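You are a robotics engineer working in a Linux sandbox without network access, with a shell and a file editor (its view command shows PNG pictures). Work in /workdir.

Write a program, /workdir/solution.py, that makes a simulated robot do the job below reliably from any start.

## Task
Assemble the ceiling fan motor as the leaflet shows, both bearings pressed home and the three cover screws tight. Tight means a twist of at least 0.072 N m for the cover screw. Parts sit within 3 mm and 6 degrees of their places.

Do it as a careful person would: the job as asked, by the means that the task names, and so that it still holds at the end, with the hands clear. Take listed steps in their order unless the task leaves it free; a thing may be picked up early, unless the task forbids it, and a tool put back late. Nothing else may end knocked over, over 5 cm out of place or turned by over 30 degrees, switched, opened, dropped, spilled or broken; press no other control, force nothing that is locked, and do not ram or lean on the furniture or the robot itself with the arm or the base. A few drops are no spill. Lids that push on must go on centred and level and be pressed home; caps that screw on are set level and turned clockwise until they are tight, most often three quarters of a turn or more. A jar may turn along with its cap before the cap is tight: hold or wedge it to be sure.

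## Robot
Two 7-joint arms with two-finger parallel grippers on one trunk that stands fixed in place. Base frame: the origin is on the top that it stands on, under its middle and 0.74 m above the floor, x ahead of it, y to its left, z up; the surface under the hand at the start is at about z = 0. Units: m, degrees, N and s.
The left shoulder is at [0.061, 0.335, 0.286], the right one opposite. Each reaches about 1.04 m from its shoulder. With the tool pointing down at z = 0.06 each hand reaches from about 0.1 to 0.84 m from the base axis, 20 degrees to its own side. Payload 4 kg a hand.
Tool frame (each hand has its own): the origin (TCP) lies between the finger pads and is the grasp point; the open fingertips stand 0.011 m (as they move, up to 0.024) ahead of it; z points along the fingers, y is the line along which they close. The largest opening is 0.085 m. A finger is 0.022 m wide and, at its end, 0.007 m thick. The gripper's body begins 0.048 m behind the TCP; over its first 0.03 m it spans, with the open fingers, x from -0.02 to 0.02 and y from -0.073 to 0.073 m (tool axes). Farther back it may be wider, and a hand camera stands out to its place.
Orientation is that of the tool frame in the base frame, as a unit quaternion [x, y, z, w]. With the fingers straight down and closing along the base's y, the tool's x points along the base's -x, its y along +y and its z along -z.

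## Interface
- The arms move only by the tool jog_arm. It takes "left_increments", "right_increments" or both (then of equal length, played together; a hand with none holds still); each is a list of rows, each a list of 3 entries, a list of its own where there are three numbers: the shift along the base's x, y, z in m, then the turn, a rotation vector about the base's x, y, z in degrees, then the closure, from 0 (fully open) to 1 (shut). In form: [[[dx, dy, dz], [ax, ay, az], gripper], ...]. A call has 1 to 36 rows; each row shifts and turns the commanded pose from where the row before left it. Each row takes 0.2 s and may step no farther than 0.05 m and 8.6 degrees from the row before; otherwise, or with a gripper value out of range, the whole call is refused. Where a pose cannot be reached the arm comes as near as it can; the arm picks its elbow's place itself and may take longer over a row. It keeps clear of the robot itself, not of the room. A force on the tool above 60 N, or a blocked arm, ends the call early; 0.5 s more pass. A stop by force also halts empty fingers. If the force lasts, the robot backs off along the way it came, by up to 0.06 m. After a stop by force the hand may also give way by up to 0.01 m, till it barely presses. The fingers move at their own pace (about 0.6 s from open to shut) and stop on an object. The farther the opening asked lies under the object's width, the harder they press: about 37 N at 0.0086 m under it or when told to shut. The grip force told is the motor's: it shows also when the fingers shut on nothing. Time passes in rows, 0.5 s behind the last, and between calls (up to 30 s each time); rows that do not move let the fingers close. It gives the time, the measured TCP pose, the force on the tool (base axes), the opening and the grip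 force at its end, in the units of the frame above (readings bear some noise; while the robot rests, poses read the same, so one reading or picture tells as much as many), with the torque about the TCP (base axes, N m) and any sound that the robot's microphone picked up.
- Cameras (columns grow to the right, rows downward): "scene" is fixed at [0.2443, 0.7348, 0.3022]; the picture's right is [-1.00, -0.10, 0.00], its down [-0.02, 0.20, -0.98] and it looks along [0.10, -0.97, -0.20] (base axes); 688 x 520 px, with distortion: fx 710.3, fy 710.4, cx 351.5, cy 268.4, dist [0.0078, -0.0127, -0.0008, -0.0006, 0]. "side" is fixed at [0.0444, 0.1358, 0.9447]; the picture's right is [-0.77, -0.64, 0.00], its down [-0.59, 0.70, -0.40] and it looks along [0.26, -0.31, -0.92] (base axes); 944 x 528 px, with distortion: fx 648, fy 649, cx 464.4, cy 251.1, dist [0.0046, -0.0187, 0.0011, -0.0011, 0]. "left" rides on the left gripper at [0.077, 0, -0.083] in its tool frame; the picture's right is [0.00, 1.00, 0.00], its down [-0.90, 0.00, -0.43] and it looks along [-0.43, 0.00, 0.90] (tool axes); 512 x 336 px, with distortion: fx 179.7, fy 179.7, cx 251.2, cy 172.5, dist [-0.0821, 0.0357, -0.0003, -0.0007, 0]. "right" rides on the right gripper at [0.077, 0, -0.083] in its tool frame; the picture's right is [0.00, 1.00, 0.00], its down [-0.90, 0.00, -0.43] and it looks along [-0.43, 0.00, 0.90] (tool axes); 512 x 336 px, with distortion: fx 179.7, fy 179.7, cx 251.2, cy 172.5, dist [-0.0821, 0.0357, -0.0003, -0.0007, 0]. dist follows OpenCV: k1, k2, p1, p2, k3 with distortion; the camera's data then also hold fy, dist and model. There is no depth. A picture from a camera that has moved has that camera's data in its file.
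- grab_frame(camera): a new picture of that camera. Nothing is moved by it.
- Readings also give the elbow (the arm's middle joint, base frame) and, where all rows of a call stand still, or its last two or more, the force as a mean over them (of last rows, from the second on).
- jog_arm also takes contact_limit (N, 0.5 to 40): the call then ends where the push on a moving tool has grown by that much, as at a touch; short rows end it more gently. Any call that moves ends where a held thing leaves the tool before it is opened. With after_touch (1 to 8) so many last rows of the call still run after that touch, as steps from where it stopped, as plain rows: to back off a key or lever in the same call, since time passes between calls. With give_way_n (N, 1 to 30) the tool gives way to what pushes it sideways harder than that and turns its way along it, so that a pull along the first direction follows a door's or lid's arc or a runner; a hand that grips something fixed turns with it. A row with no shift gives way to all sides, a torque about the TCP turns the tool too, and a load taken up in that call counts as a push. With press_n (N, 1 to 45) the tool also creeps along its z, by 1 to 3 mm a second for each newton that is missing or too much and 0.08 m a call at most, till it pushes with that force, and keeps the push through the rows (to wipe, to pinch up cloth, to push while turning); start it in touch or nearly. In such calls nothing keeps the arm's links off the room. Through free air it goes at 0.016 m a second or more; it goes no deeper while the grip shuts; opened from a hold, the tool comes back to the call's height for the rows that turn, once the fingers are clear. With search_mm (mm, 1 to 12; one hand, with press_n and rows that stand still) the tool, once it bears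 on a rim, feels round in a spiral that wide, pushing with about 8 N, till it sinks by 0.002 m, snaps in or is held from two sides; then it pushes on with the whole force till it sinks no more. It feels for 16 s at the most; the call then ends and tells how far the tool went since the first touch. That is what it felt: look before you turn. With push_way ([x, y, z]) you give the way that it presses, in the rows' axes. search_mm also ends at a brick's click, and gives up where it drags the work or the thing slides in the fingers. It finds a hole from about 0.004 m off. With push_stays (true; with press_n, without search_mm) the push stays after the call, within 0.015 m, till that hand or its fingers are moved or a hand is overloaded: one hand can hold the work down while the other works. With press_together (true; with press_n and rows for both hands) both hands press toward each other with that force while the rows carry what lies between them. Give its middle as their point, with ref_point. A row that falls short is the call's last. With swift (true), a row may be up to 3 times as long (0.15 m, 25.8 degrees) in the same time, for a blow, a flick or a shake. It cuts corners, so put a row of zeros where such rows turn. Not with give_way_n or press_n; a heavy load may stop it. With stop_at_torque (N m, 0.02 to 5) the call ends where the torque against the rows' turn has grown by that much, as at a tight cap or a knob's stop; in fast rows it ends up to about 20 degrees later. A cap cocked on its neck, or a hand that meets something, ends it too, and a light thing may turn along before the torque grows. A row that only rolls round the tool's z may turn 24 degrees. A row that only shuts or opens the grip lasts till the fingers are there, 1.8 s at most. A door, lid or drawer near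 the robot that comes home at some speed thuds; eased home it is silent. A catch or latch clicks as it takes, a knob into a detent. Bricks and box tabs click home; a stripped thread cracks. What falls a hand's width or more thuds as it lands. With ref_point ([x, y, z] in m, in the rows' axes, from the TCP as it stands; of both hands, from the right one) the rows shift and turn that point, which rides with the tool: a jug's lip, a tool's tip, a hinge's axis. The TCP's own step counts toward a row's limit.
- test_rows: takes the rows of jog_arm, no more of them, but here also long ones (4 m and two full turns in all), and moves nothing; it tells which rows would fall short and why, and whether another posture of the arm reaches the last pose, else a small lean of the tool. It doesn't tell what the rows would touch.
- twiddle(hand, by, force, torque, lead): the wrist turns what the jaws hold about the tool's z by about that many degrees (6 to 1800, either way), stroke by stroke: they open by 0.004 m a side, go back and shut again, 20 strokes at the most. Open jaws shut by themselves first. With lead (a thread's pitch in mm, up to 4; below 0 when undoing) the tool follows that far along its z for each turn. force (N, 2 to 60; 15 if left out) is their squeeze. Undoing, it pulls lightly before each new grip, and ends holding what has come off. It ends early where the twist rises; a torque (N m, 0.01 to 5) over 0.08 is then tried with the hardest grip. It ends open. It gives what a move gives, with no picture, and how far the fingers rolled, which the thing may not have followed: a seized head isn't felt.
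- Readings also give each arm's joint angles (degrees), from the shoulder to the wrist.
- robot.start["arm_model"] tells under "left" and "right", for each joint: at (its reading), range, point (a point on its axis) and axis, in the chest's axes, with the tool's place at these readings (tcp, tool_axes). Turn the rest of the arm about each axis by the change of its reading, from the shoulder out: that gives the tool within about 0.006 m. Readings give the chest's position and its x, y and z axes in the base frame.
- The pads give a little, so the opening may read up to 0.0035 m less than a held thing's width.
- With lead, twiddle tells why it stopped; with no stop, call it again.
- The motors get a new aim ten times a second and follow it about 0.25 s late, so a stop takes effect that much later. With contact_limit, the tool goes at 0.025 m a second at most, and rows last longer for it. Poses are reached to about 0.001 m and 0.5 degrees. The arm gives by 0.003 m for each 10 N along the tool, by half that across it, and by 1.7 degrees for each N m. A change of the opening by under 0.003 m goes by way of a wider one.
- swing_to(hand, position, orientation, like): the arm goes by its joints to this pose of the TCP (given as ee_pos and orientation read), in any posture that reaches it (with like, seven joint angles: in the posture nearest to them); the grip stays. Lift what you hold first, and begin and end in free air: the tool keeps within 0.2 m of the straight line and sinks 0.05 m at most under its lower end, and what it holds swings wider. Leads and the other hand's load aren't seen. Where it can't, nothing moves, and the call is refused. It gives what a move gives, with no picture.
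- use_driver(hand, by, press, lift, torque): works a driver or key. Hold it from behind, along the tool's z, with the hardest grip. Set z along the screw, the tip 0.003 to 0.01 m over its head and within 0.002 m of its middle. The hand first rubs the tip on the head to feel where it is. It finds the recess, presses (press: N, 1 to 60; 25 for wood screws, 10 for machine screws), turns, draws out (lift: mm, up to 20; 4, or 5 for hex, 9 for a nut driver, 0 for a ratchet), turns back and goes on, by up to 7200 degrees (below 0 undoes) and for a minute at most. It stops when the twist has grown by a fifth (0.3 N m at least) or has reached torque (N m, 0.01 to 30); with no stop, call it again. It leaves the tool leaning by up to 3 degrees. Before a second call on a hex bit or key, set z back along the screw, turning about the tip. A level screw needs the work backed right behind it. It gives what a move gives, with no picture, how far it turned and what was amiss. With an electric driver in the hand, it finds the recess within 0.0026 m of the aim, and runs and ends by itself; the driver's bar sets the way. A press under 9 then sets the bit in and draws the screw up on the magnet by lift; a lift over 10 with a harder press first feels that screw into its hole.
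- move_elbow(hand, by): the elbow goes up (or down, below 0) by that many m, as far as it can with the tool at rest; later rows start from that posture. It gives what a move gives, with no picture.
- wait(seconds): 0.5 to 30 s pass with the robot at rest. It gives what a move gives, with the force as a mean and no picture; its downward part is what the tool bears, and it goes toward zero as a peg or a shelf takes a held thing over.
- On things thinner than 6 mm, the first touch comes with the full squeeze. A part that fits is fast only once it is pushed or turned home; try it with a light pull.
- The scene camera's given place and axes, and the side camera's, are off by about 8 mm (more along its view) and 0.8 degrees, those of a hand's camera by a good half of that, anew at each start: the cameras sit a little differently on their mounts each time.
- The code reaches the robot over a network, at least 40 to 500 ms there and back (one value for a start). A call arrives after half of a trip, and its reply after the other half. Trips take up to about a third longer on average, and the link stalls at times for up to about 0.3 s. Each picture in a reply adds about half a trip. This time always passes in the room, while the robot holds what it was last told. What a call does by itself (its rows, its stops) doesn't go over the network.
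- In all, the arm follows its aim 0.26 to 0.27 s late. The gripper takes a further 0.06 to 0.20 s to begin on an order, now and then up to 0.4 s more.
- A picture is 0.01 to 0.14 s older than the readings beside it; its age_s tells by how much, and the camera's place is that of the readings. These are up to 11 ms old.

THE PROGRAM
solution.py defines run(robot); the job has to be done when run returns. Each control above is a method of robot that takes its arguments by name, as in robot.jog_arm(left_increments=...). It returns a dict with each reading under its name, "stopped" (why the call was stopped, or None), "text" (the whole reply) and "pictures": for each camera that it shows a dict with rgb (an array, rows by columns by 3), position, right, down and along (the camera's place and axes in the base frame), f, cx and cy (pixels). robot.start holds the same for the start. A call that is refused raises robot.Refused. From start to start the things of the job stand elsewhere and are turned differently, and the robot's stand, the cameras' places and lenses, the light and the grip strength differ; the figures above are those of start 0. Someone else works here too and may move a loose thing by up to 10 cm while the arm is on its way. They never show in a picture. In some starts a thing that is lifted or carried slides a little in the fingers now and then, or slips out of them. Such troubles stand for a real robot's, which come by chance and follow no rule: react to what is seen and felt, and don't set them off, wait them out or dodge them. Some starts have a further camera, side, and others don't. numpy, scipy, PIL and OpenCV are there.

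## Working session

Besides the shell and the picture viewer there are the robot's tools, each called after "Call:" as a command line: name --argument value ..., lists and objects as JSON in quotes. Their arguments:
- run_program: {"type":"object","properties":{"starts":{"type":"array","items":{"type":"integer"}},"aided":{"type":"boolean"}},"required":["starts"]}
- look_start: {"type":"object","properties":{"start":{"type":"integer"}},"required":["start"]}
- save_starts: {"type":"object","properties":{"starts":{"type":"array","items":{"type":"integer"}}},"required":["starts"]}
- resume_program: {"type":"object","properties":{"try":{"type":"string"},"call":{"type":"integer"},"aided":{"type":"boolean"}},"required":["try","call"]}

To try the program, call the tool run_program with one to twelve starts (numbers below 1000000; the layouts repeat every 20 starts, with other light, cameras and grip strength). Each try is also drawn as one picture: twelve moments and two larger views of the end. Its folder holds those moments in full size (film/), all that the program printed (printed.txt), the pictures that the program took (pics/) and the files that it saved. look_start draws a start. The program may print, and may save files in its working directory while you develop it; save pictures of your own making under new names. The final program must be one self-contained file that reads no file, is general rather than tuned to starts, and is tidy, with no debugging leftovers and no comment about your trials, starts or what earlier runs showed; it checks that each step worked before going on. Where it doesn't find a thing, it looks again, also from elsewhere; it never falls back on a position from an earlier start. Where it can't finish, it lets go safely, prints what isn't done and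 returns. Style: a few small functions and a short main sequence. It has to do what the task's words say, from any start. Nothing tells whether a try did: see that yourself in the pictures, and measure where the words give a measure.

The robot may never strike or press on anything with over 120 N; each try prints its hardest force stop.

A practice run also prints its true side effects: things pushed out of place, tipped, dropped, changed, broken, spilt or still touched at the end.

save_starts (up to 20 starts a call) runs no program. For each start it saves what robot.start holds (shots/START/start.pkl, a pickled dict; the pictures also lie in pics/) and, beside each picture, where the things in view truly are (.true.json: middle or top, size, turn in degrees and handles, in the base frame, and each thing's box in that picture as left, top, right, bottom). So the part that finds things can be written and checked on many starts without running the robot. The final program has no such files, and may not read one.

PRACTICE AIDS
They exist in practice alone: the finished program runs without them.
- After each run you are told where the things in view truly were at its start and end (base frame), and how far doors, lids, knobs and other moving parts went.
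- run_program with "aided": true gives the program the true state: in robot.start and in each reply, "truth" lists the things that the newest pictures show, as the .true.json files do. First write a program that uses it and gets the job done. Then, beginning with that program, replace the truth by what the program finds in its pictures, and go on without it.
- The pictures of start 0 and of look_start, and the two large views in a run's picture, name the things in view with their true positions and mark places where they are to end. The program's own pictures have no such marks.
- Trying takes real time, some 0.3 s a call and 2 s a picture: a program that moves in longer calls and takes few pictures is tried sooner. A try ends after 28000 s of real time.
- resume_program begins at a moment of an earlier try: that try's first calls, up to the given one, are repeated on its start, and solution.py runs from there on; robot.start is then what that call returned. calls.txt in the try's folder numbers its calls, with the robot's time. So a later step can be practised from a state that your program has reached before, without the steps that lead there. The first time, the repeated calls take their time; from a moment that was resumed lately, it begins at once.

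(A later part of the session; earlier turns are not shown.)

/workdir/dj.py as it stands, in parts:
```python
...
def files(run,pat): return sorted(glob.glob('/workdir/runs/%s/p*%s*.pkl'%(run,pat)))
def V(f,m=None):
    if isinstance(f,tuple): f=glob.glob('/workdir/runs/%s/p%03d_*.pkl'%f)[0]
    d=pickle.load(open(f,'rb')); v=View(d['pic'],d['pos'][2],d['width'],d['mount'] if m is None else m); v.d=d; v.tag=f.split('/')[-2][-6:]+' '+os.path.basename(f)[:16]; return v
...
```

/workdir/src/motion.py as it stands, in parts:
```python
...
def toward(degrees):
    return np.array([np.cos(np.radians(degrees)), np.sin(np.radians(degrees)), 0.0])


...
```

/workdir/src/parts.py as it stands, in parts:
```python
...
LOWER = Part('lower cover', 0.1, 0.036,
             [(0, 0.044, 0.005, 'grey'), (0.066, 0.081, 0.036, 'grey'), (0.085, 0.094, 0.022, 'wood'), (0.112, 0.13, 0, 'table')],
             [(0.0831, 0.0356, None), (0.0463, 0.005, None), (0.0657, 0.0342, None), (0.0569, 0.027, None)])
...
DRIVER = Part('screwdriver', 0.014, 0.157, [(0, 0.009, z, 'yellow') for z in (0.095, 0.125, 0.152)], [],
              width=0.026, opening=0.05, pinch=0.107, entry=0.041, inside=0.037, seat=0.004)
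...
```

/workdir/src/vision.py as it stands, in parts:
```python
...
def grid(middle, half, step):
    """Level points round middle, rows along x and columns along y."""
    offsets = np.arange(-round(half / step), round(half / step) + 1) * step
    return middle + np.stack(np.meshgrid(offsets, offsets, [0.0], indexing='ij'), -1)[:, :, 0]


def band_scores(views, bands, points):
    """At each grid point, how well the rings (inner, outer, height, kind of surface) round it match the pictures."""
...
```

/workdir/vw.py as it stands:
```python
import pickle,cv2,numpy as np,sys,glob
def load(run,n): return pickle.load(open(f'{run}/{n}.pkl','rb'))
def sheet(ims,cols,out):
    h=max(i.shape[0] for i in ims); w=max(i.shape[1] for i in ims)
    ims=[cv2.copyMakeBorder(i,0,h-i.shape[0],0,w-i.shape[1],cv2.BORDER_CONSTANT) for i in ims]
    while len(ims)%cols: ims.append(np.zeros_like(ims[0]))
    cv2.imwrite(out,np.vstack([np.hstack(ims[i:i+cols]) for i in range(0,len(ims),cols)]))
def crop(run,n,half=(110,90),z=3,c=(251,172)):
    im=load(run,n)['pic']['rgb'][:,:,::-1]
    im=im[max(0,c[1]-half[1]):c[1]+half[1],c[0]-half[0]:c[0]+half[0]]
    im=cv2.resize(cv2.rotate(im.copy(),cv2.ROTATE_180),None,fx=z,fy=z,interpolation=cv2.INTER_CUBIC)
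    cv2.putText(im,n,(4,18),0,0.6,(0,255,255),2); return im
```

Call:
run_program --starts '[140,141,142,143,147,153,154,155,158,159,146,144]'

```text
start 140: the program ran to its end; ended at 1467 s after 967 calls; force stops 0; side effects: none; picture: runs/039_start140/film.png
truly, at the start (base frame, m): rotor ring middle [0.251, -0.306, 0.009], turned 102.0 degrees; wound stator middle [0.43, -0.264, 0.061], turned -81.0 degrees; upper motor cover middle [0.415, 0.145, 0.021], turned -70.0 degrees; grey dust seal middle [0.231, -0.133, 0.005], turned 180.0 degrees; small black bearing middle [0.201, 0.006, 0.005], turned 68.0 degrees; large red bearing middle [0.187, 0.086, 0.006], turned 75.0 degrees; cover screw middle [0.505, -0.035, 0.041], turned -90.0 degrees; cover screw middle [0.505, -0.065, 0.041], turned -90.0 degrees; cover screw middle [0.505, -0.095, 0.041], turned -90.0 degrees; yellow screwdriver middle [0.505, -0.128, 0.083], turned -90.0 degrees; stator block middle [0.43, -0.264, 0.008], turned -81.0 degrees; yellow sleeve middle [0.32, 0.31, 0.03], turned -90.0 degrees; ceiling fan motor leaflet middle [0.637, -0.08, 0.133], turned -90.0 degrees; lower motor cover middle [0.36, -0.08, 0.018], turned -90.0 degrees; black sleeve middle [0.32, 0.35, 0.03], turned -90.0 degrees; red sleeve middle [0.32, 0.39, 0.03], turned -90.0 degrees
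truly, at the end (base frame, m): rotor ring middle [0.36, -0.079, 0.036], turned 70.0 degrees; wound stator middle [0.359, -0.08, 0.066], turned -52.0 degrees; upper motor cover middle [0.359, -0.08, 0.057], turned -91.0 degrees; grey dust seal middle [0.359, -0.08, 0.083], turned -166.0 degrees; small black bearing middle [0.36, -0.08, 0.013], turned 37.0 degrees; large red bearing middle [0.359, -0.08, 0.06], turned 44.0 degrees; cover screw middle [0.286, -0.079, 0.038], turned 156.0 degrees; cover screw middle [0.396, -0.144, 0.038], turned 99.0 degrees; cover screw middle [0.398, -0.016, 0.038], turned -148.0 degrees; yellow screwdriver middle [0.508, -0.133, 0.082], turned -75.0 degrees; lower motor cover middle [0.36, -0.08, 0.018], turned -91.0 degrees; ceiling fan motor leaflet middle [0.637, -0.08, 0.133], turned -90.0 degrees; stator block middle [0.428, -0.264, 0.008], turned -81.0 degrees; large stator middle [0.36, 0.57, 0.061], turned -90.0 degrees
The motor is assembled.
t 1467.2 real 2075

start 141: the program ran to its end; ended at 1692 s after 945 calls; force stops 0; side effects: none; picture: runs/039_start141/film.png
truly, at the start (base frame, m): rotor ring middle [0.204, -0.28, 0.009], turned 20.0 degrees; wound stator middle [0.448, -0.332, 0.061], turned -109.0 degrees; upper motor cover middle [0.419, 0.141, 0.021], turned -74.0 degrees; grey dust seal middle [0.465, -0.225, 0.005], turned -128.0 degrees; small black bearing middle [0.24, 0.102, 0.005], turned -173.0 degrees; large red bearing middle [0.204, -0.091, 0.006], turned -160.0 degrees; cover screw middle [0.505, -0.035, 0.041], turned -90.0 degrees; cover screw middle [0.505, -0.065, 0.041], turned -90.0 degrees; cover screw middle [0.505, -0.095, 0.041], turned -90.0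 degrees; yellow screwdriver middle [0.505, -0.128, 0.083], turned -90.0 degrees; stator block middle [0.448, -0.332, 0.008], turned -109.0 degrees; ceiling fan motor leaflet middle [0.637, -0.08, 0.133], turned -90.0 degrees; lower motor cover middle [0.36, -0.08, 0.018], turned -90.0 degrees; yellow sleeve middle [0.32, 0.31, 0.03], turned -90.0 degrees; black sleeve middle [0.32, 0.35, 0.03], turned -90.0 degrees; red sleeve middle [0.32, 0.39, 0.03], turned -90.0 degrees
truly, at the end (base frame, m): rotor ring middle [0.359, -0.079, 0.036], turned 53.0 degrees; wound stator middle [0.359, -0.079, 0.066], turned -65.0 degrees; upper motor cover middle [0.359, -0.079, 0.057], turned -91.0 degrees; grey dust seal middle [0.358, -0.079, 0.083], turned -98.0 degrees; small black bearing middle [0.359, -0.079, 0.013], turned 171.0 degrees; large red bearing middle [0.359, -0.079, 0.06], turned -132.0 degrees; cover screw middle [0.285, -0.077, 0.038], turned 157.0 degrees; cover screw middle [0.398, -0.016, 0.038], turned -154.0 degrees; yellow screwdriver middle [0.505, -0.133, 0.082], turned -89.0 degrees; lower motor cover middle [0.359, -0.079, 0.018], turned -91.0 degrees; ceiling fan motor leaflet middle [0.637, -0.08, 0.133], turned -90.0 degrees; stator block middle [0.447, -0.332, 0.008], turned -108.0 degrees; large stator middle [0.36, 0.57, 0.061], turned -90.0 degrees
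[fit the upper cover] Trouble: the fingers missed the upper cover
The motor is assembled.
t 1691.4 real 2195

start 142: the program ran to its end; ended at 1619 s after 1015 calls; force stops 0; side effects: none; picture: runs/039_start142/film.png
truly, at the start (base frame, m): rotor ring middle [0.187, -0.592, 0.009], turned 164.0 degrees; wound stator middle [0.459, -0.609, 0.056], turned -86.0 degrees; upper motor cover middle [0.423, -0.142, 0.021], turned -79.0 degrees; grey dust seal middle [0.151, -0.381, 0.005], turned 120.0 degrees; small black bearing middle [0.288, -0.184, 0.005], turned 179.0 degrees; large red bearing middle [0.208, -0.23, 0.006], turned -36.0 degrees; cover screw middle [0.505, -0.335, 0.041], turned -90.0 degrees; cover screw middle [0.505, -0.365, 0.041], turned -90.0 degrees; cover screw middle [0.505, -0.395, 0.041], turned -90.0 degrees; yellow screwdriver middle [0.505, -0.428, 0.083], turned -90.0 degrees; stator block middle [0.473, -0.518, 0.008], turned -91.0 degrees; ceiling fan motor leaflet middle [0.637, -0.38, 0.133], turned -90.0 degrees; lower motor cover middle [0.36, -0.38, 0.018], turned -90.0 degrees; shielded bearing middle [0.44, 0.1, 0.005], turned -90.0 degrees; yellow sleeve middle [0.32, 0.01, 0.03], turned -90.0 degrees; black sleeve middle [0.32, 0.05, 0.03], turned -90.0 degrees
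truly, at the end (base frame, m): rotor ring middle [0.36, -0.379, 0.036], turned -137.0 degrees; wound stator middle [0.36, -0.379, 0.066], turned -15.0 degrees; upper motor cover middle [0.36, -0.379, 0.057], turned -93.0 degrees; grey dust seal middle [0.361, -0.379, 0.083], turned -153.0 degrees; small black bearing middle [0.36, -0.379, 0.013], turned 162.0 degrees; large red bearing middle [0.36, -0.379, 0.06], turned -89.0 degrees; cover screw middle [0.286, -0.376, 0.038], turned 156.0 degrees; cover screw middle [0.394, -0.444, 0.038], turned 81.0 degrees; cover screw middle [0.4, -0.316, 0.038], turned -148.0 degrees; yellow screwdriver middle [0.506, -0.433, 0.082], turned -75.0 degrees; lower motor cover middle [0.36, -0.379, 0.018], turned -92.0 degrees; stator block middle [0.473, -0.518, 0.008], turned -91.0 degrees; ceiling fan motor leaflet middle [0.637, -0.38, 0.133], turned -90.0 degrees
[press the red bearing home] Trouble: stopped in row 12 (right hand): the held thing left the tool; the commanded pose is now the measured one
[fit the dust seal] Trouble: stopped in row 16 (right hand): the held thing left the tool; the commanded pose is now the measured one
The motor is assembled.
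t 1619.4 real 2270

start 143: the program ran to its end; ended at 1501 s after 942 calls; force stops 0; side effects: none; picture: runs/039_start143/film.png
truly, at the start (base frame, m): rotor ring middle [0.57, -0.62, 0.009], turned 57.0 degrees; wound stator middle [0.703, -0.347, 0.056], turned -118.0 degrees; upper motor cover middle [0.375, -0.161, 0.021], turned 57.0 degrees; grey dust seal middle [0.591, -0.45, 0.005], turned -77.0 degrees; small black bearing middle [0.345, -0.43, 0.005], turned 101.0 degrees; large red bearing middle [0.439, -0.487, 0.006], turned -173.0 degrees; cover screw middle [0.594, -0.163, 0.041], turned -45.0 degrees; cover screw middle [0.615, -0.184, 0.041], turned -45.0 degrees; cover screw middle [0.636, -0.205, 0.041], turned -45.0 degrees; ceiling fan motor leaflet middle [0.708, -0.094, 0.133], turned -45.0 degrees; yellow screwdriver middle [0.66, -0.228, 0.083], turned -45.0 degrees; lower motor cover middle [0.523, -0.297, 0.018], turned -45.0 degrees; yellow sleeve middle [0.219, -0.049, 0.03], turned -45.0 degrees; shielded bearing middle [0.24, 0.099, 0.005], turned -45.0 degrees; stator block middle [0.752, -0.396, 0.008], turned -39.0 degrees; red sleeve middle [0.163, 0.007, 0.03], turned -45.0 degrees
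truly, at the end (base frame, m): rotor ring middle [0.523, -0.296, 0.036], turned 70.0 degrees; wound stator middle [0.523, -0.296, 0.066], turned -79.0 degrees; upper motor cover middle [0.523, -0.297, 0.057], turned 74.0 degrees; grey dust seal middle [0.523, -0.297, 0.083], turned -32.0 degrees; small black bearing middle [0.523, -0.296, 0.013], turned 115.0 degrees; large red bearing middle [0.523, -0.296, 0.06], turned -160.0 degrees; cover screw middle [0.594, -0.316, 0.038], turned 145.0 degrees; yellow screwdriver middle [0.659, -0.231, 0.082], turned -45.0 degrees; lower motor cover middle [0.523, -0.296, 0.018], turned -46.0 degrees; ceiling fan motor leaflet middle [0.708, -0.094, 0.133], turned -45.0 degrees; stator leaflet middle [0.257, 0.356, 0.133], turned -45.0 degrees; stator block middle [0.752, -0.396, 0.008], turned -39.0 degrees; shielded bearing middle [0.24, 0.099, 0.005], turned -45.0 degrees
The motor is assembled.
t 1500.8 real 2070

start 147: the program ran to its end; ended at 2729 s after 2119 calls; force stops 0; side effects: none; picture: runs/039_start147/film.png
truly, at the start (base frame, m): rotor ring middle [0.172, -0.599, 0.009], turned -20.0 degrees; wound stator middle [0.437, -0.606, 0.061], turned -104.0 degrees; upper motor cover middle [0.363, -0.123, 0.021], turned -84.0 degrees; grey dust seal middle [0.178, -0.37, 0.005], turned -19.0 degrees; small black bearing middle [0.191, -0.255, 0.005], turned 157.0 degrees; large red bearing middle [0.181, -0.124, 0.006], turned 11.0 degrees; cover screw middle [0.505, -0.335, 0.041], turned -90.0 degrees; cover screw middle [0.505, -0.365, 0.041], turned -90.0 degrees; cover screw middle [0.505, -0.395, 0.041], turned -90.0 degrees; yellow screwdriver middle [0.505, -0.428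, 0.083], turned -90.0 degrees; stator block middle [0.437, -0.606, 0.008], turned -104.0 degrees; lower motor cover middle [0.36, -0.38, 0.018], turned -90.0 degrees; shielded bearing middle [0.44, 0.1, 0.005], turned -90.0 degrees; yellow sleeve middle [0.32, 0.01, 0.03], turned -90.0 degrees; black sleeve middle [0.32, 0.05, 0.03], turned -90.0 degrees; ceiling fan motor leaflet middle [0.637, -0.38, 0.133], turned -90.0 degrees
truly, at the end (base frame, m): rotor ring middle [0.36, -0.38, 0.036], turned 38.0 degrees; wound stator middle [0.36, -0.379, 0.066], turned -92.0 degrees; upper motor cover middle [0.36, -0.38, 0.057], turned -92.0 degrees; grey dust seal middle [0.36, -0.379, 0.083], turned 55.0 degrees; small black bearing middle [0.36, -0.38, 0.013], turned 123.0 degrees; large red bearing middle [0.36, -0.379, 0.06], turned -7.0 degrees; cover screw middle [0.286, -0.377, 0.038], turned 154.0 degrees; cover screw middle [0.395, -0.445, 0.038], turned 92.0 degrees; cover screw middle [0.399, -0.317, 0.038], turned -148.0 degrees; yellow screwdriver middle [0.507, -0.433, 0.082], turned -75.0 degrees; lower motor cover middle [0.36, -0.38, 0.018], turned -92.0 degrees; ceiling fan motor leaflet middle [0.643, -0.369, 0.133], turned -93.0 degrees; stator block middle [0.436, -0.604, 0.008], turned -104.0 degrees
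[find the parts] Trouble: the lower cover is not to be seen
[press the black bearing home] Trouble: the small black bearing has moved
[press the red bearing home] Trouble: the large red bearing is not to be seen
[press the red bearing home] Trouble: stopped in row 12 (right hand): the held thing left the tool; the commanded pose is now the measured one
[press the red bearing home] Trouble: the large red bearing is not to be seen
[press the red bearing home] Trouble: stopped in row 7 (right hand): the held thing left the tool; the commanded pose is now the measured one
[press the red bearing home] Trouble: the large red bearing is not to be seen
The motor is assembled.
t 2728.5 real 3667

start 153: the program ran to its end; ended at 1699 s after 1062 calls; force stops 0; side effects: none; picture: runs/039_start153/film.png
truly, at the start (base frame, m): rotor ring middle [0.223, -0.257, 0.009], turned -6.0 degrees; wound stator middle [0.374, -0.277, 0.056], turned -25.0 degrees; upper motor cover middle [0.408, 0.172, 0.021], turned -76.0 degrees; grey dust seal middle [0.21, -0.078, 0.005], turned -77.0 degrees; small black bearing middle [0.239, 0.032, 0.005], turned -122.0 degrees; large red bearing middle [0.175, -0.015, 0.006], turned 17.0 degrees; cover screw middle [0.505, -0.035, 0.041], turned -90.0 degrees; cover screw middle [0.505, -0.065, 0.041], turned -90.0 degrees; cover screw middle [0.505, -0.095, 0.041], turned -90.0 degrees; yellow screwdriver middle [0.505, -0.128, 0.083], turned -90.0 degrees; stator block middle [0.461, -0.29, 0.008], turned -69.0 degrees; lower motor cover middle [0.36, -0.08, 0.018], turned -90.0 degrees; ceiling fan motor leaflet middle [0.637, -0.08, 0.133], turned -90.0 degrees; yellow sleeve middle [0.32, 0.31, 0.03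], turned -90.0 degrees; black sleeve middle [0.32, 0.35, 0.03], turned -90.0 degrees; red sleeve middle [0.32, 0.39, 0.03], turned -90.0 degrees
truly, at the end (base frame, m): rotor ring middle [0.359, -0.08, 0.036], turned 37.0 degrees; wound stator middle [0.359, -0.079, 0.066], turned 35.0 degrees; upper motor cover middle [0.359, -0.079, 0.057], turned -92.0 degrees; grey dust seal middle [0.358, -0.079, 0.083], turned -32.0 degrees; small black bearing middle [0.359, -0.08, 0.013], turned -153.0 degrees; large red bearing middle [0.359, -0.079, 0.06], turned -22.0 degrees; cover screw middle [0.285, -0.077, 0.038], turned 150.0 degrees; cover screw middle [0.394, -0.145, 0.038], turned 95.0 degrees; cover screw middle [0.398, -0.017, 0.038], turned -143.0 degrees; yellow screwdriver middle [0.503, -0.13, 0.083], turned -75.0 degrees; lower motor cover middle [0.359, -0.08, 0.018], turned -92.0 degrees; ceiling fan motor leaflet middle [0.637, -0.08, 0.133], turned -90.0 degrees; stator block middle [0.461, -0.29, 0.008], turned -69.0 degrees; large stator middle [0.36, 0.57, 0.061], turned -90.0 degrees
[tighten screw 2] Trouble: the screwdriver has slid in the fingers
The motor is assembled.
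t 1699.1 real 2439

start 154: the program ran to its end; ended at 1469 s after 944 calls; force stops 0; side effects: none; picture: runs/039_start154/film.png
truly, at the start (base frame, m): rotor ring middle [0.508, -0.631, 0.009], turned 58.0 degrees; wound stator middle [0.813, -0.441, 0.056], turned 111.0 degrees; upper motor cover middle [0.393, -0.111, 0.021], turned -33.0 degrees; grey dust seal middle [0.555, -0.432, 0.005], turned 126.0 degrees; small black bearing middle [0.392, -0.402, 0.005], turned -70.0 degrees; large red bearing middle [0.201, -0.241, 0.006], turned 157.0 degrees; cover screw middle [0.594, -0.162, 0.041], turned -45.0 degrees; cover screw middle [0.615, -0.184, 0.041], turned -45.0 degrees; cover screw middle [0.636, -0.205, 0.041], turned -45.0 degrees; yellow screwdriver middle [0.66, -0.228, 0.083], turned -45.0 degrees; ceiling fan motor leaflet middle [0.719, -0.101, 0.133], turned -45.0 degrees; yellow sleeve middle [0.219, -0.049, 0.03], turned -45.0 degrees; lower motor cover middle [0.523, -0.297, 0.018], turned -45.0 degrees; black sleeve middle [0.191, -0.021, 0.03], turned -45.0 degrees; shielded bearing middle [0.24, 0.099, 0.005], turned -45.0 degrees; stator block middle [0.735, -0.381, 0.008], turned -45.0 degrees
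truly, at the end (base frame, m): rotor ring middle [0.523, -0.296, 0.036], turned 102.0 degrees; wound stator middle [0.523, -0.296, 0.066], turned 127.0 degrees; upper motor cover middle [0.523, -0.296, 0.057], turned -46.0 degrees; grey dust seal middle [0.524, -0.296, 0.083], turned -159.0 degrees; small black bearing middle [0.523, -0.296, 0.013], turned -85.0 degrees; large red bearing middle [0.523, -0.296, 0.06], turned 127.0 degrees; cover screw middle [0.47, -0.348, 0.038], turned -156.0 degrees; cover screw middle [0.594, -0.316, 0.038], turned 141.0 degrees; cover screw middle [0.504, -0.225, 0.038], turned -95.0 degrees; yellow screwdriver middle [0.659, -0.23, 0.083], turned -45.0 degrees; lower motor cover middle [0.523, -0.296, 0.018], turned -45.0 degrees; ceiling fan motor leaflet middle [0.719, -0.101, 0.133], turned -45.0 degrees; stator block middle [0.735, -0.381, 0.008], turned -45.0 degrees; stator leaflet middle [0.257, 0.356, 0.133], turned -45.0 degrees; shielded bearing middle [0.24, 0.099, 0.005], turned -45.0 degrees
[fit the upper cover] Trouble: the fingers missed the upper cover
The motor is assembled.
t 1468.6 real 2025

start 155: the program ran to its end; ended at 1671 s after 991 calls; force stops 0; side effects: none; picture: runs/039_start155/film.png
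truly, at the start (base frame, m): rotor ring middle [0.235, -0.284, 0.009], turned -172.0 degrees; wound stator middle [0.443, -0.253, 0.056], turned 64.0 degrees; upper motor cover middle [0.424, 0.14, 0.021], turned 80.0 degrees; grey dust seal middle [0.236, -0.144, 0.005], turned -82.0 degrees; small black bearing middle [0.16, -0.044, 0.005], turned -39.0 degrees; large red bearing middle [0.256, 0.087, 0.006], turned -117.0 degrees; cover screw middle [0.505, -0.035, 0.041], turned -90.0 degrees; cover screw middle [0.505, -0.065, 0.041], turned -90.0 degrees; cover screw middle [0.505, -0.095, 0.041], turned -90.0 degrees; yellow screwdriver middle [0.505, -0.128, 0.083], turned -90.0 degrees; stator block middle [0.467, -0.32, 0.008], turned -92.0 degrees; yellow sleeve middle [0.32, 0.31, 0.03], turned -90.0 degrees; ceiling fan motor leaflet middle [0.638, -0.086, 0.133], turned -92.0 degrees; black sleeve middle [0.32, 0.35, 0.03], turned -90.0 degrees; lower motor cover middle [0.36, -0.08, 0.018], turned -90.0 degrees; red sleeve middle [0.32, 0.39, 0.03], turned -90.0 degrees
truly, at the end (base frame, m): rotor ring middle [0.36, -0.081, 0.036], turned -129.0 degrees; wound stator middle [0.36, -0.081, 0.066], turned -175.0 degrees; upper motor cover middle [0.359, -0.08, 0.057], turned 26.0 degrees; grey dust seal middle [0.359, -0.081, 0.083], turned -66.0 degrees; small black bearing middle [0.36, -0.081, 0.013], turned -28.0 degrees; large red bearing middle [0.36, -0.081, 0.06], turned -131.0 degrees; cover screw middle [0.286, -0.076, 0.038], turned 151.0 degrees; cover screw middle [0.392, -0.148, 0.038], turned 97.0 degrees; cover screw middle [0.401, -0.02, 0.038], turned -153.0 degrees; yellow screwdriver middle [0.503, -0.133, 0.082], turned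 -75.0 degrees; lower motor cover middle [0.36, -0.081, 0.018], turned -94.0 degrees; ceiling fan motor leaflet middle [0.638, -0.086, 0.133], turned -92.0 degrees; stator block middle [0.467, -0.32, 0.008], turned -92.0 degrees; large stator middle [0.36, 0.57, 0.061], turned -90.0 degrees
The motor is assembled.
t 1670.7 real 2315

start 158: the program ran to its end; ended at 1719 s after 1026 calls; force stops 0; side effects: none; picture: runs/039_start158/film.png
truly, at the start (base frame, m): rotor ring middle [0.284, -0.361, 0.009], turned 135.0 degrees; wound stator middle [0.459, -0.361, 0.061], turned -65.0 degrees; upper motor cover middle [0.407, 0.113, 0.021], turned 100.0 degrees; grey dust seal middle [0.498, -0.235, 0.005], turned -34.0 degrees; small black bearing middle [0.434, -0.255, 0.005], turned -79.0 degrees; large red bearing middle [0.202, 0.173, 0.006], turned -172.0 degrees; cover screw middle [0.505, -0.085, 0.041], turned -90.0 degrees; cover screw middle [0.505, -0.115, 0.041], turned -90.0 degrees; cover screw middle [0.505, -0.145, 0.041], turned -90.0 degrees; yellow screwdriver middle [0.505, -0.178, 0.083], turned -90.0 degrees; stator block middle [0.459, -0.361, 0.008], turned -65.0 degrees; ceiling fan motor leaflet middle [0.637, -0.13, 0.133], turned -90.0 degrees; lower motor cover middle [0.36, -0.13, 0.018], turned -90.0 degrees; yellow sleeve middle [0.32, 0.26, 0.03], turned -90.0 degrees; black sleeve middle [0.32, 0.3, 0.03], turned -90.0 degrees; shielded bearing middle [0.44, 0.35, 0.005], turned -90.0 degrees
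truly, at the end (base frame, m): rotor ring middle [0.359, -0.13, 0.036], turned 163.0 degrees; wound stator middle [0.359, -0.13, 0.066], turned -37.0 degrees; upper motor cover middle [0.359, -0.13, 0.057], turned 29.0 degrees; grey dust seal middle [0.36, -0.13, 0.083], turned -49.0 degrees; small black bearing middle [0.359, -0.13, 0.013], turned -157.0 degrees; large red bearing middle [0.359, -0.13, 0.06], turned 141.0 degrees; cover screw middle [0.285, -0.128, 0.038], turned 157.0 degrees; cover screw middle [0.395, -0.195, 0.038], turned 99.0 degrees; cover screw middle [0.398, -0.067, 0.038], turned -150.0 degrees; yellow screwdriver middle [0.508, -0.183, 0.082], turned -75.0 degrees; lower motor cover middle [0.359, -0.13, 0.018], turned -92.0 degrees; ceiling fan motor leaflet middle [0.643, -0.129, 0.133], turned -92.0 degrees; stator block middle [0.458, -0.361, 0.008], turned -65.0 degrees; large stator middle [0.36, 0.52, 0.061], turned -90.0 degrees
The motor is assembled.
t 1719.3 real 2364

start 159: the program ran to its end; ended at 1749 s after 1159 calls; force stops 0; side effects: none; picture: runs/039_start159/film.png
truly, at the start (base frame, m): rotor ring middle [0.186, -0.22, 0.009], turned -89.0 degrees; wound stator middle [0.427, -0.358, 0.056], turned -18.0 degrees; upper motor cover middle [0.424, 0.181, 0.021], turned -90.0 degrees; grey dust seal middle [0.294, 0.043, 0.005], turned -101.0 degrees; small black bearing middle [0.237, -0.116, 0.005], turned 12.0 degrees; large red bearing middle [0.21, 0.115, 0.006], turned 38.0 degrees; cover screw middle [0.505, -0.035, 0.041], turned -90.0 degrees; cover screw middle [0.505, -0.065, 0.041], turned -90.0 degrees; cover screw middle [0.505, -0.095, 0.041], turned -90.0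 degrees; yellow screwdriver middle [0.505, -0.128, 0.083], turned -90.0 degrees; stator block middle [0.475, -0.291, 0.008], turned -89.0 degrees; lower motor cover middle [0.36, -0.08, 0.018], turned -90.0 degrees; yellow sleeve middle [0.32, 0.31, 0.03], turned -90.0 degrees; ceiling fan motor leaflet middle [0.637, -0.073, 0.133], turned -89.0 degrees; black sleeve middle [0.32, 0.35, 0.03], turned -90.0 degrees; red sleeve middle [0.32, 0.39, 0.03], turned -90.0 degrees
truly, at the end (base frame, m): rotor ring middle [0.361, -0.079, 0.036], turned -45.0 degrees; wound stator middle [0.361, -0.079, 0.066], turned -14.0 degrees; upper motor cover middle [0.36, -0.079, 0.057], turned -91.0 degrees; grey dust seal middle [0.361, -0.079, 0.083], turned -175.0 degrees; small black bearing middle [0.361, -0.079, 0.013], turned 40.0 degrees; large red bearing middle [0.361, -0.079, 0.06], turned 8.0 degrees; cover screw middle [0.287, -0.078, 0.038], turned 160.0 degrees; cover screw middle [0.396, -0.144, 0.038], turned 87.0 degrees; cover screw middle [0.399, -0.016, 0.038], turned -160.0 degrees; yellow screwdriver middle [0.504, -0.129, 0.083], turned -75.0 degrees; lower motor cover middle [0.361, -0.079, 0.018], turned -91.0 degrees; ceiling fan motor leaflet middle [0.637, -0.073, 0.133], turned -89.0 degrees; stator block middle [0.475, -0.291, 0.008], turned -89.0 degrees; large stator middle [0.36, 0.57, 0.061], turned -90.0 degrees
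[fit the rotor ring] Trouble: the fingers missed the rotor ring
[fit the upper cover] Trouble: the holes of the two covers do not line up
[fit the upper cover] Trouble: stopped in row 15 (right hand): the held thing left the tool; the commanded pose is now the measured one
[fit the upper cover] Trouble: stopped in row 8 (right hand): the held thing left the tool; the commanded pose is now the measured one
The motor is assembled.
t 1748.8 real 2295

start 146: the program ran to its end; ended at 2008 s after 1072 calls; force stops 0; side effects: none; picture: runs/039_start146/film.png
truly, at the start (base frame, m): rotor ring middle [0.518, -0.592, 0.009], turned -89.0 degrees; wound stator middle [0.765, -0.431, 0.056], turned 93.0 degrees; upper motor cover middle [0.409, -0.138, 0.021], turned -137.0 degrees; grey dust seal middle [0.375, -0.49, 0.005], turned -91.0 degrees; small black bearing middle [0.212, -0.141, 0.005], turned 47.0 degrees; large red bearing middle [0.276, -0.241, 0.006], turned -8.0 degrees; cover screw middle [0.594, -0.162, 0.041], turned -45.0 degrees; cover screw middle [0.615, -0.184, 0.041], turned -45.0 degrees; cover screw middle [0.636, -0.205, 0.041], turned -45.0 degrees; yellow sleeve middle [0.219, -0.049, 0.03], turned -45.0 degrees; black sleeve middle [0.191, -0.021, 0.03], turned -45.0 degrees; red sleeve middle [0.163, 0.007, 0.03], turned -45.0 degrees; shielded bearing middle [0.24, 0.099, 0.005], turned -45.0 degrees; sleeve rack middle [0.177, -0.007, 0.014], turned -45.0 degrees; blue sleeve middle [0.134, 0.035, 0.03], turned -45.0 degrees; yellow screwdriver middle [0.66, -0.228, 0.083], turned -45.0 degrees
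truly, at the end (base frame, m): rotor ring middle [0.523, -0.297, 0.036], turned -60.0 degrees; wound stator middle [0.523, -0.297, 0.066], turned 136.0 degrees; upper motor cover middle [0.523, -0.296, 0.057], turned -167.0 degrees; grey dust seal middle [0.522, -0.297, 0.083], turned -61.0 degrees; small black bearing middle [0.523, -0.297, 0.013], turned -14.0 degrees; large red bearing middle [0.523, -0.297, 0.06], turned -40.0 degrees; cover screw middle [0.469, -0.348, 0.038], turned -175.0 degrees; cover screw middle [0.594, -0.317, 0.038], turned 124.0 degrees; cover screw middle [0.505, -0.225, 0.038], turned 69.0 degrees; yellow screwdriver middle [0.662, -0.227, 0.082], turned -42.0 degrees; lower motor cover middle [0.523, -0.297, 0.018], turned -46.0 degrees; ceiling fan motor leaflet middle [0.715, -0.098, 0.133], turned -44.0 degrees; stator block middle [0.714, -0.366, 0.008], turned -44.0 degrees; stator leaflet middle [0.257, 0.356, 0.133], turned -45.0 degrees; shielded bearing middle [0.24, 0.099, 0.005], turned -45.0 degrees
[tighten screw 3] Trouble: the bit has slipped off the screw
The motor is assembled.
t 2007.8 real 2823

start 144: the program ran to its end; ended at 230 s after 161 calls; force stops 0; side effects: none; picture: runs/039_start144/film.png
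truly, at the start (base frame, m): rotor ring middle [0.263, -0.294, 0.009], turned -158.0 degrees; wound stator middle [0.473, -0.374, 0.056], turned -107.0 degrees; upper motor cover middle [0.369, 0.144, 0.021], turned -82.0 degrees; grey dust seal middle [0.102, -0.246, 0.005], turned 139.0 degrees; small black bearing middle [0.159, 0.043, 0.005], turned -87.0 degrees; large red bearing middle [0.229, -0.145, 0.006], turned -35.0 degrees; cover screw middle [0.505, -0.035, 0.041], turned -90.0 degrees; cover screw middle [0.505, -0.065, 0.041], turned -90.0 degrees; cover screw middle [0.505, -0.095, 0.041], turned -90.0 degrees; yellow screwdriver middle [0.505, -0.128, 0.083], turned -90.0 degrees; stator block middle [0.45, -0.29, 0.008], turned -90.0 degrees; lower motor cover middle [0.36, -0.08, 0.018], turned -90.0 degrees; ceiling fan motor leaflet middle [0.633, -0.068, 0.133], turned -90.0 degrees; yellow sleeve middle [0.32, 0.31, 0.03], turned -90.0 degrees; black sleeve middle [0.32, 0.35, 0.03], turned -90.0 degrees; red sleeve middle [0.32, 0.39, 0.03], turned -90.0 degrees
truly, at the end (base frame, m): rotor ring middle [0.263, -0.294, 0.009], turned -158.0 degrees; wound stator middle [0.473, -0.374, 0.056], turned -107.0 degrees; upper motor cover middle [0.369, 0.144, 0.021], turned -82.0 degrees; grey dust seal middle [0.102, -0.246, 0.005], turned 139.0 degrees; small black bearing middle [0.159, 0.043, 0.005], turned -87.0 degrees; large red bearing middle [0.229, -0.145, 0.006], turned -35.0 degrees; cover screw middle [0.505, -0.035, 0.041], turned -90.0 degrees; cover screw middle [0.505, -0.065, 0.041], turned -90.0 degrees; cover screw middle [0.505, -0.095, 0.041], turned -90.0 degrees; yellow screwdriver middle [0.505, -0.128, 0.083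], turned -90.0 degrees; stator block middle [0.45, -0.29, 0.008], turned -90.0 degrees; yellow sleeve middle [0.32, 0.31, 0.03], turned -90.0 degrees; black sleeve middle [0.32, 0.35, 0.03], turned -90.0 degrees; ceiling fan motor leaflet middle [0.633, -0.068, 0.133], turned -90.0 degrees; red sleeve middle [0.32, 0.39, 0.03], turned -90.0 degrees; lower motor cover middle [0.36, -0.08, 0.018], turned -90.0 degrees
[find the parts] Trouble: the screwdriver is not to be seen
[find the parts] Trouble: the screwdriver is not to be seen
[find the parts] Trouble: the lower cover is not to be seen
[find the parts] Trouble: the screwdriver is not to be seen
[find the parts] Trouble: the lower cover is not to be seen
[find the parts] Trouble: the screwdriver is not to be seen
[find the parts] Trouble: the lower cover is not to be seen
[find the parts] Trouble: the lower cover is not to be seen
Not done: find the parts; press the black bearing home; fit the rotor ring; fit the stator; press the red bearing home; fit the upper cover; find the screws; set screw 1; set screw 2; set screw 3; tighten screw 1; tighten screw 2; tighten screw 3; put the screwdriver back; fit the dust seal
t 229.9 real 240
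```

```bash
cd /workdir && cat dj.py && ls runs/039_start144 | head -12 && head -30 runs/039_start144/log.txt | cut -c1-200
```

```text
import sys,glob,pickle,os,time
for f in ('motion','vision','parts'): exec(open('/workdir/src/%s.py'%f).read())
from vw import sheet
np.set_printoptions(precision=4,suppress=True,linewidth=170)
KEY = {'small black bearing': 'black bear', 'rotor ring': 'rotor', 'stator': 'wound', 'large red bearing': 'red bear', 'upper cover': 'upper', 'dust seal': 'seal', 'lower cover': 'lower', 'screw': 'cover screw', 'screwdriver': 'screwdr'}
def files(run,pat): return sorted(glob.glob('/workdir/runs/%s/p*%s*.pkl'%(run,pat)))
def V(f,m=None):
    if isinstance(f,tuple): f=glob.glob('/workdir/runs/%s/p%03d_*.pkl'%f)[0]
    d=pickle.load(open(f,'rb')); v=View(d['pic'],d['pos'][2],d['width'],d['mount'] if m is None else m); v.d=d; v.tag=f.split('/')[-2][-6:]+' '+os.path.basename(f)[:16]; return v
def T(v,name): return [t for k,t in v.d['all'].items() if KEY.get(name,name) in k and 'leaflet' not in k]
def bgr(a): return np.clip(a,0,255).astype(np.uint8)[...,::-1].copy()
def full(v):
    im=bgr(v.image); cv2.putText(im,v.tag,(4,16),0,0.5,(0,255,255),1); return im
def zoom(v,P,half=60,z=4):
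    u=v.project(np.array(P,float)); M=np.array([[1/z,0,u[0]-half],[0,1/z,u[1]-half]])
    im=cv2.warpAffine(bgr(v.image),M,(int(2*half*z),int(2*half*z)),flags=cv2.INTER_CUBIC|cv2.WARP_INVERSE_MAP)
    cv2.putText(im,v.tag,(4,16),0,0.45,(0,255,255),1)
    def draw(Q,col=(255,0,255)):
        for p in v.project(np.array(Q,float)).reshape(-1,2): cv2.circle(im,tuple(np.round((p-u+half)*z).astype(int).tolist()),1,col,-1)
    return im,draw
def held(v):
    R=Rot.from_quat(v.d['quat']); return v.tool_pos+R.apply(v.d['held'][0]), R*v.d['held'][1]
if __name__=='__main__':
    sheet([full(V((a.split(':')[0],int(n)))) for a in sys.argv[2:] for n in a.split(':')[1].split(',')],int(sys.argv[1]),'/workdir/v/a.png')
calls.txt
film
film.png
log.txt
p001_overview_survey_logged_work.pkl
p002_overview_survey_logged_work.pkl
p003_overview_survey_logged_work.pkl
p004_overview_survey_logged_work.pkl
p005_overview_survey_logged_work.pkl
p006_overview_survey_logged_work.pkl
p007_overview_survey_logged_work.pkl
p008_overview_survey_logged_work.pkl
  16.8 #6 p001_overview_survey_logged_work
  20.2 #9 p002_overview_survey_logged_work
  24.0 #12 p003_overview_survey_logged_work
  28.9 #15 p004_overview_survey_logged_work
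  28.9 TROUBLE in find the parts : the screwdriver is not to be seen
  45.5 #26 p005_overview_survey_logged_work
  49.0 #29 p006_overview_survey_logged_work
  53.4 #32 p007_overview_survey_logged_work
  59.0 #35 p008_overview_survey_logged_work
  59.0 TROUBLE in find the parts : the screwdriver is not to be seen
  75.0 #46 p009_overview_survey_logged_work
  78.5 #49 p010_overview_survey_logged_work
  82.3 #52 p011_overview_survey_logged_work
  87.1 #55 p012_overview_survey_logged_work
  87.1 TROUBLE in find the parts : the lower cover is not to be seen
  99.8 #66 p013_overview_survey_logged_work
 103.2 #69 p014_overview_survey_logged_work
 107.0 #72 p015_overview_survey_logged_work
 111.8 #75 p016_overview_survey_logged_work
 111.8 TROUBLE in find the parts : the screwdriver is not to be seen
 128.1 #86 p017_overview_survey_logged_work
 131.5 #89 p018_overview_survey_logged_work
 135.9 #92 p019_overview_survey_logged_work
 141.5 #95 p020_overview_survey_logged_work
 141.5 TROUBLE in find the parts : the lower cover is not to be seen
 154.3 #106 p021_overview_survey_logged_work
 157.8 #109 p022_overview_survey_logged_work
 162.2 #112 p023_overview_survey_logged_work
 167.8 #115 p024_overview_survey_logged_work
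 167.8 TROUBLE in find the parts : the screwdriver is not to be seen
```

```bash
cd /workdir && cat > t70.py <<'E'
import glob, pickle, numpy as np, cv2
ims=[]
for s in (144,147,140,143):
    fs=sorted(glob.glob(f'runs/039_start{s}/p00[1-3]*.pkl'))
    ims.append(np.hstack([pickle.load(open(f,'rb'))['pic']['rgb'] for f in fs]))
cv2.imwrite('v/a.png', np.vstack(ims)[...,::-1])
E
python t70.py
```

```text
(no output)
```

View /workdir/v/a.png

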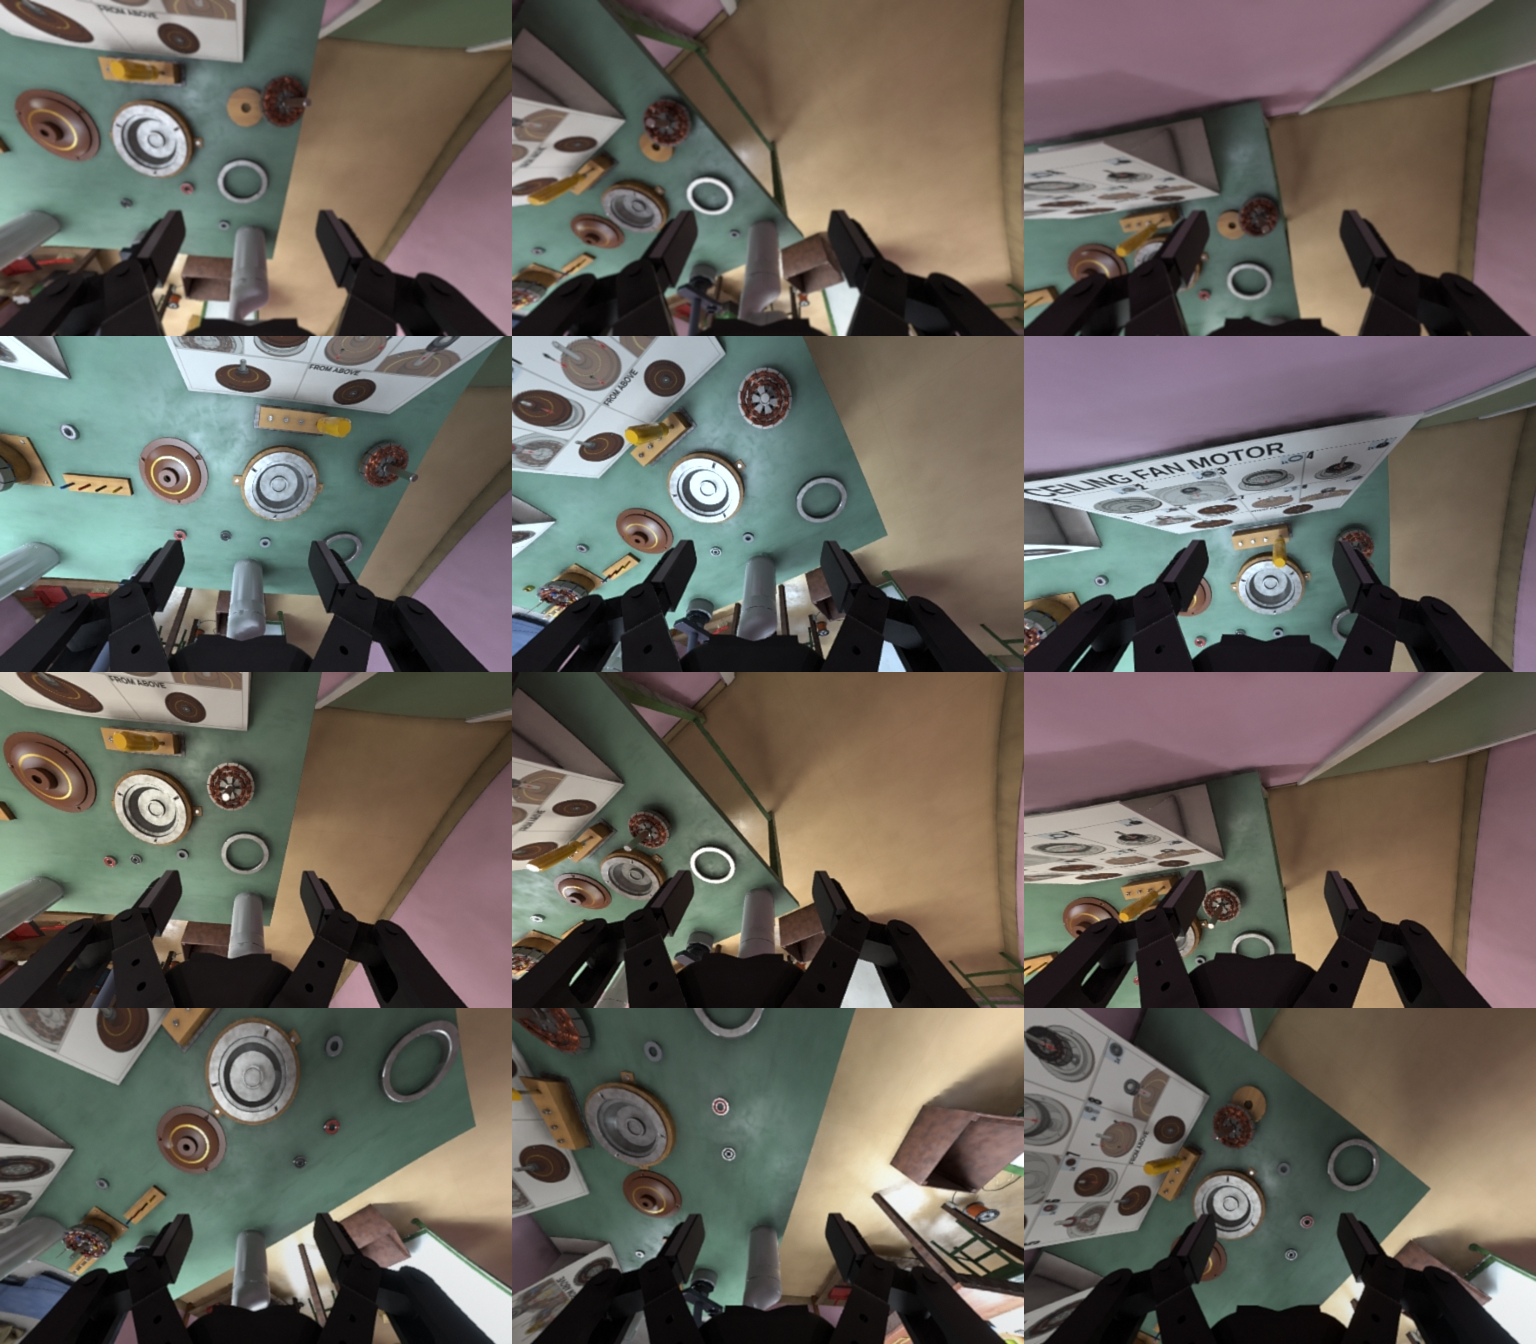

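```bash
cd /workdir && cat > t71.py <<'E'
from dj import *
import re
seen=set(); out=[]
for d in sorted(glob.glob('runs/0[23]*_start*'),reverse=True):
    run=d.split('/')[1]; s=int(run.split('start')[1])
    fs=files(run,'overview')
    if s in seen or len(fs)<4: continue
    seen.add(s)
    try: vs=[V(f,np.zeros(6)) for f in fs[:4]]
    except Exception as e: print(run,e); continue
    last=pickle.load(open(files(run,'')[-1],'rb'))
    c=last['centre'] if s!=144 else np.array([.36,-.08,0]); kit=last['kit'] if s!=144 else 0
    pts=grid(c,0.16,0.003); near=np.linalg.norm(pts-c,axis=-1)<0.03
    sc=band_scores(vs,LOWER.bands,pts)*near; i=np.unravel_index(sc.argmax(),sc.shape)
    each=[band_scores(vs,[b],pts)[i] for b in LOWER.bands]
    h=c+0.145*toward(kit)-0.048*toward(kit+90); p2=grid(h,0.04,0.003)
    sd=band_scores(vs,DRIVER.bands,p2).max()
    px=np.vstack([v.image[:230][v.classes['table'][:230]>0.9] for v in vs]); m=np.median(px/px[:,1:2],0)
    out.append((sc.max(),run,each,sd,m,np.median(px[:,1])))
for sc,run,each,sd,m,g in sorted(out): print(run,'%.2f'%sc,np.round(each,2),'drv %.2f'%sd,np.round(m[[0,2]],2),int(g))
E
python t71.py
```

```text
039_start144 0.08 [1.   1.   0.14 0.59] drv 0.44 [0.81 0.91] 93
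039_start147 0.09 [1.   1.   0.19 0.5 ] drv 0.08 [0.8  0.91] 96
032_start50 0.13 [1.   1.   0.23 0.58] drv 0.19 [0.77 0.91] 152
035_start116 0.14 [1.   1.   0.19 0.73] drv 0.19 [0.79 0.91] 175
032_start3 0.14 [1.   0.92 0.2  0.75] drv 0.76 [0.8  0.91] 98
033_start71 0.17 [1.   1.   0.2  0.85] drv 0.23 [0.75 0.9 ] 128
039_start158 0.22 [1.   1.   0.28 0.78] drv 0.25 [0.8 0.9] 133
039_start159 0.22 [0.98 0.97 0.25 0.91] drv 0.28 [0.76 0.89] 125
024_start36 0.22 [0.99 0.98 0.27 0.88] drv 0.27 [0.81 0.88] 144
032_start45 0.23 [0.99 0.97 0.26 0.91] drv 0.33 [0.77 0.88] 150
031_start35 0.24 [1.   1.   0.27 0.89] drv 0.51 [0.8  0.89] 123
033_start66 0.26 [1.   0.98 0.3  0.89] drv 0.48 [0.78 0.89] 141
035_start107 0.30 [1.   0.95 0.35 0.87] drv 0.23 [0.82 0.89] 151
035_start115 0.30 [1.   1.   0.33 0.91] drv 0.44 [0.84 0.88] 145
022_start30 0.30 [1.   0.99 0.33 0.9 ] drv 0.65 [0.86 0.84] 131
035_start106 0.30 [1.   0.98 0.35 0.88] drv 0.68 [0.79 0.9 ] 108
036_start132 0.30 [1.   1.   0.33 0.91] drv 0.41 [0.83 0.89] 131
033_start65 0.30 [0.98 1.   0.33 0.93] drv 0.56 [0.83 0.87] 118
033_start72 0.30 [1.   1.   0.34 0.9 ] drv 0.60 [0.85 0.86] 107
038_start0 0.31 [1.   1.   0.35 0.88] drv 0.40 [0.83 0.86] 144
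035_start102 0.32 [0.84 0.94 0.44 0.91] drv 0.29 [0.79 0.86] 156
033_start62 0.32 [1.   0.95 0.38 0.9 ] drv 0.33 [0.81 0.89] 148
032_start53 0.32 [1.   0.99 0.35 0.93] drv 0.43 [0.83 0.87] 134
036_start136 0.33 [1.   0.99 0.36 0.93] drv 0.36 [0.83 0.87] 148
027_start14 0.33 [1.   0.99 0.37 0.92] drv 0.85 [0.84 0.87] 118
039_start143 0.33 [1.   0.99 0.38 0.88] drv 0.70 [0.8  0.89] 92
039_start153 0.34 [1.   1.   0.41 0.83] drv 0.60 [0.89 0.83] 176
038_start124 0.34 [1.   0.99 0.39 0.91] drv 0.30 [0.83 0.86] 175
035_start113 0.35 [1.   1.   0.39 0.88] drv 0.26 [0.85 0.86] 139
035_start118 0.35 [1.   0.97 0.41 0.87] drv 0.31 [0.86 0.85] 143
035_start100 0.35 [1.   0.94 0.4  0.91] drv 0.44 [0.84 0.86] 135
027_start5 0.35 [1.   1.   0.37 0.94] drv 0.34 [0.85 0.86] 165
036_start137 0.35 [1.   0.98 0.4  0.9 ] drv 0.82 [0.83 0.87] 118
033_start68 0.35 [1.   0.98 0.41 0.87] drv 0.32 [0.84 0.87] 150
032_start2 0.35 [1.   0.96 0.41 0.91] drv 0.35 [0.82 0.86] 135
036_start125 0.36 [0.93 0.96 0.43 0.93] drv 0.35 [0.82 0.85] 145
026_start29 0.36 [1.   1.   0.38 0.95] drv 0.48 [0.79 0.89] 131
033_start69 0.37 [1.   1.   0.41 0.91] drv 0.56 [0.8  0.86] 148
032_start26 0.37 [1.   0.99 0.44 0.85] drv 0.69 [0.82 0.85] 103
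036_start123 0.37 [1.   0.99 0.43 0.89] drv 0.76 [0.84 0.86] 112
039_start146 0.37 [1.   0.99 0.43 0.88] drv 0.71 [0.85 0.84] 125
038_start103 0.38 [0.98 0.97 0.44 0.9 ] drv 0.64 [0.81 0.84] 115
038_start129 0.38 [1.   0.98 0.42 0.92] drv 0.87 [0.86 0.83] 106
033_start63 0.38 [1.   0.98 0.44 0.88] drv 0.93 [0.84 0.84] 107
022_start34 0.38 [1.   0.98 0.42 0.93] drv 0.73 [0.79 0.88] 111
031_start7 0.38 [1.   0.98 0.44 0.89] drv 0.34 [0.86 0.83] 136
039_start140 0.38 [1.   0.95 0.43 0.93] drv 0.62 [0.84 0.84] 119
039_start141 0.39 [1.   1.   0.42 0.92] drv 0.48 [0.85 0.86] 137
038_start122 0.39 [1.   0.99 0.45 0.87] drv 0.36 [0.86 0.85] 187
039_start142 0.39 [1.   0.98 0.45 0.89] drv 0.40 [0.8  0.88] 140
033_start64 0.40 [1.   0.98 0.43 0.95] drv 0.50 [0.82 0.84] 127
032_start44 0.40 [1.   1.   0.43 0.94] drv 0.50 [0.83 0.86] 132
031_start18 0.41 [1.   0.99 0.44 0.93] drv 0.24 [0.83 0.85] 121
035_start101 0.41 [1.   1.   0.44 0.94] drv 0.70 [0.85 0.85] 130
032_start59 0.41 [1.   0.98 0.54 0.78] drv 0.58 [0.89 0.78] 118
036_start131 0.41 [1.   0.99 0.46 0.9 ] drv 0.48 [0.85 0.84] 129
032_start47 0.42 [1.   0.98 0.47 0.92] drv 0.40 [0.82 0.87] 144
035_start119 0.43 [1.   1.   0.47 0.91] drv 0.72 [0.85 0.84] 116
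035_start114 0.43 [1.   0.99 0.47 0.93] drv 0.58 [0.82 0.86] 135
036_start128 0.43 [1.   0.98 0.48 0.92] drv 0.29 [0.81 0.87] 145
031_start12 0.44 [1.   1.   0.47 0.93] drv 0.70 [0.85 0.83] 106
033_start60 0.44 [1.   1.   0.49 0.89] drv 0.50 [0.84 0.83] 126
039_start155 0.44 [1.   0.99 0.47 0.93] drv 0.50 [0.84 0.84] 129
027_start1 0.45 [1.   0.99 0.49 0.93] drv 0.37 [0.84 0.83] 158
032_start31 0.46 [1.   0.99 0.54 0.85] drv 0.50 [0.86 0.82] 121
038_start8 0.46 [1.   0.98 0.54 0.86] drv 0.49 [0.86 0.81] 151
032_start54 0.47 [1.   0.99 0.51 0.94] drv 0.73 [0.81 0.85] 111
032_start57 0.47 [1.   1.   0.52 0.92] drv 0.78 [0.81 0.85] 98
036_start130 0.48 [1.   0.99 0.51 0.95] drv 0.61 [nan nan] 102
036_start126 0.49 [1.   1.   0.55 0.89] drv 0.69 [0.81 0.82] 117
026_start23 0.50 [0.98 1.   0.56 0.92] drv 0.80 [0.81 0.82] 104
033_start61 0.50 [1.   0.99 0.53 0.94] drv 0.67 [0.85 0.83] 125
033_start70 0.59 [1.   1.   0.65 0.92] drv 0.76 [0.85 0.78] 112
039_start154 0.60 [1.   1.   0.64 0.93] drv 0.81 [0.83 0.8 ] 114/workdir/t71.py:18: RuntimeWarning: invalid value encountered in divide
  px=np.vstack([v.image[:230][v.classes['table'][:230]>0.9] for v in vs]); m=np.median(px/px[:,1:2],0)
```

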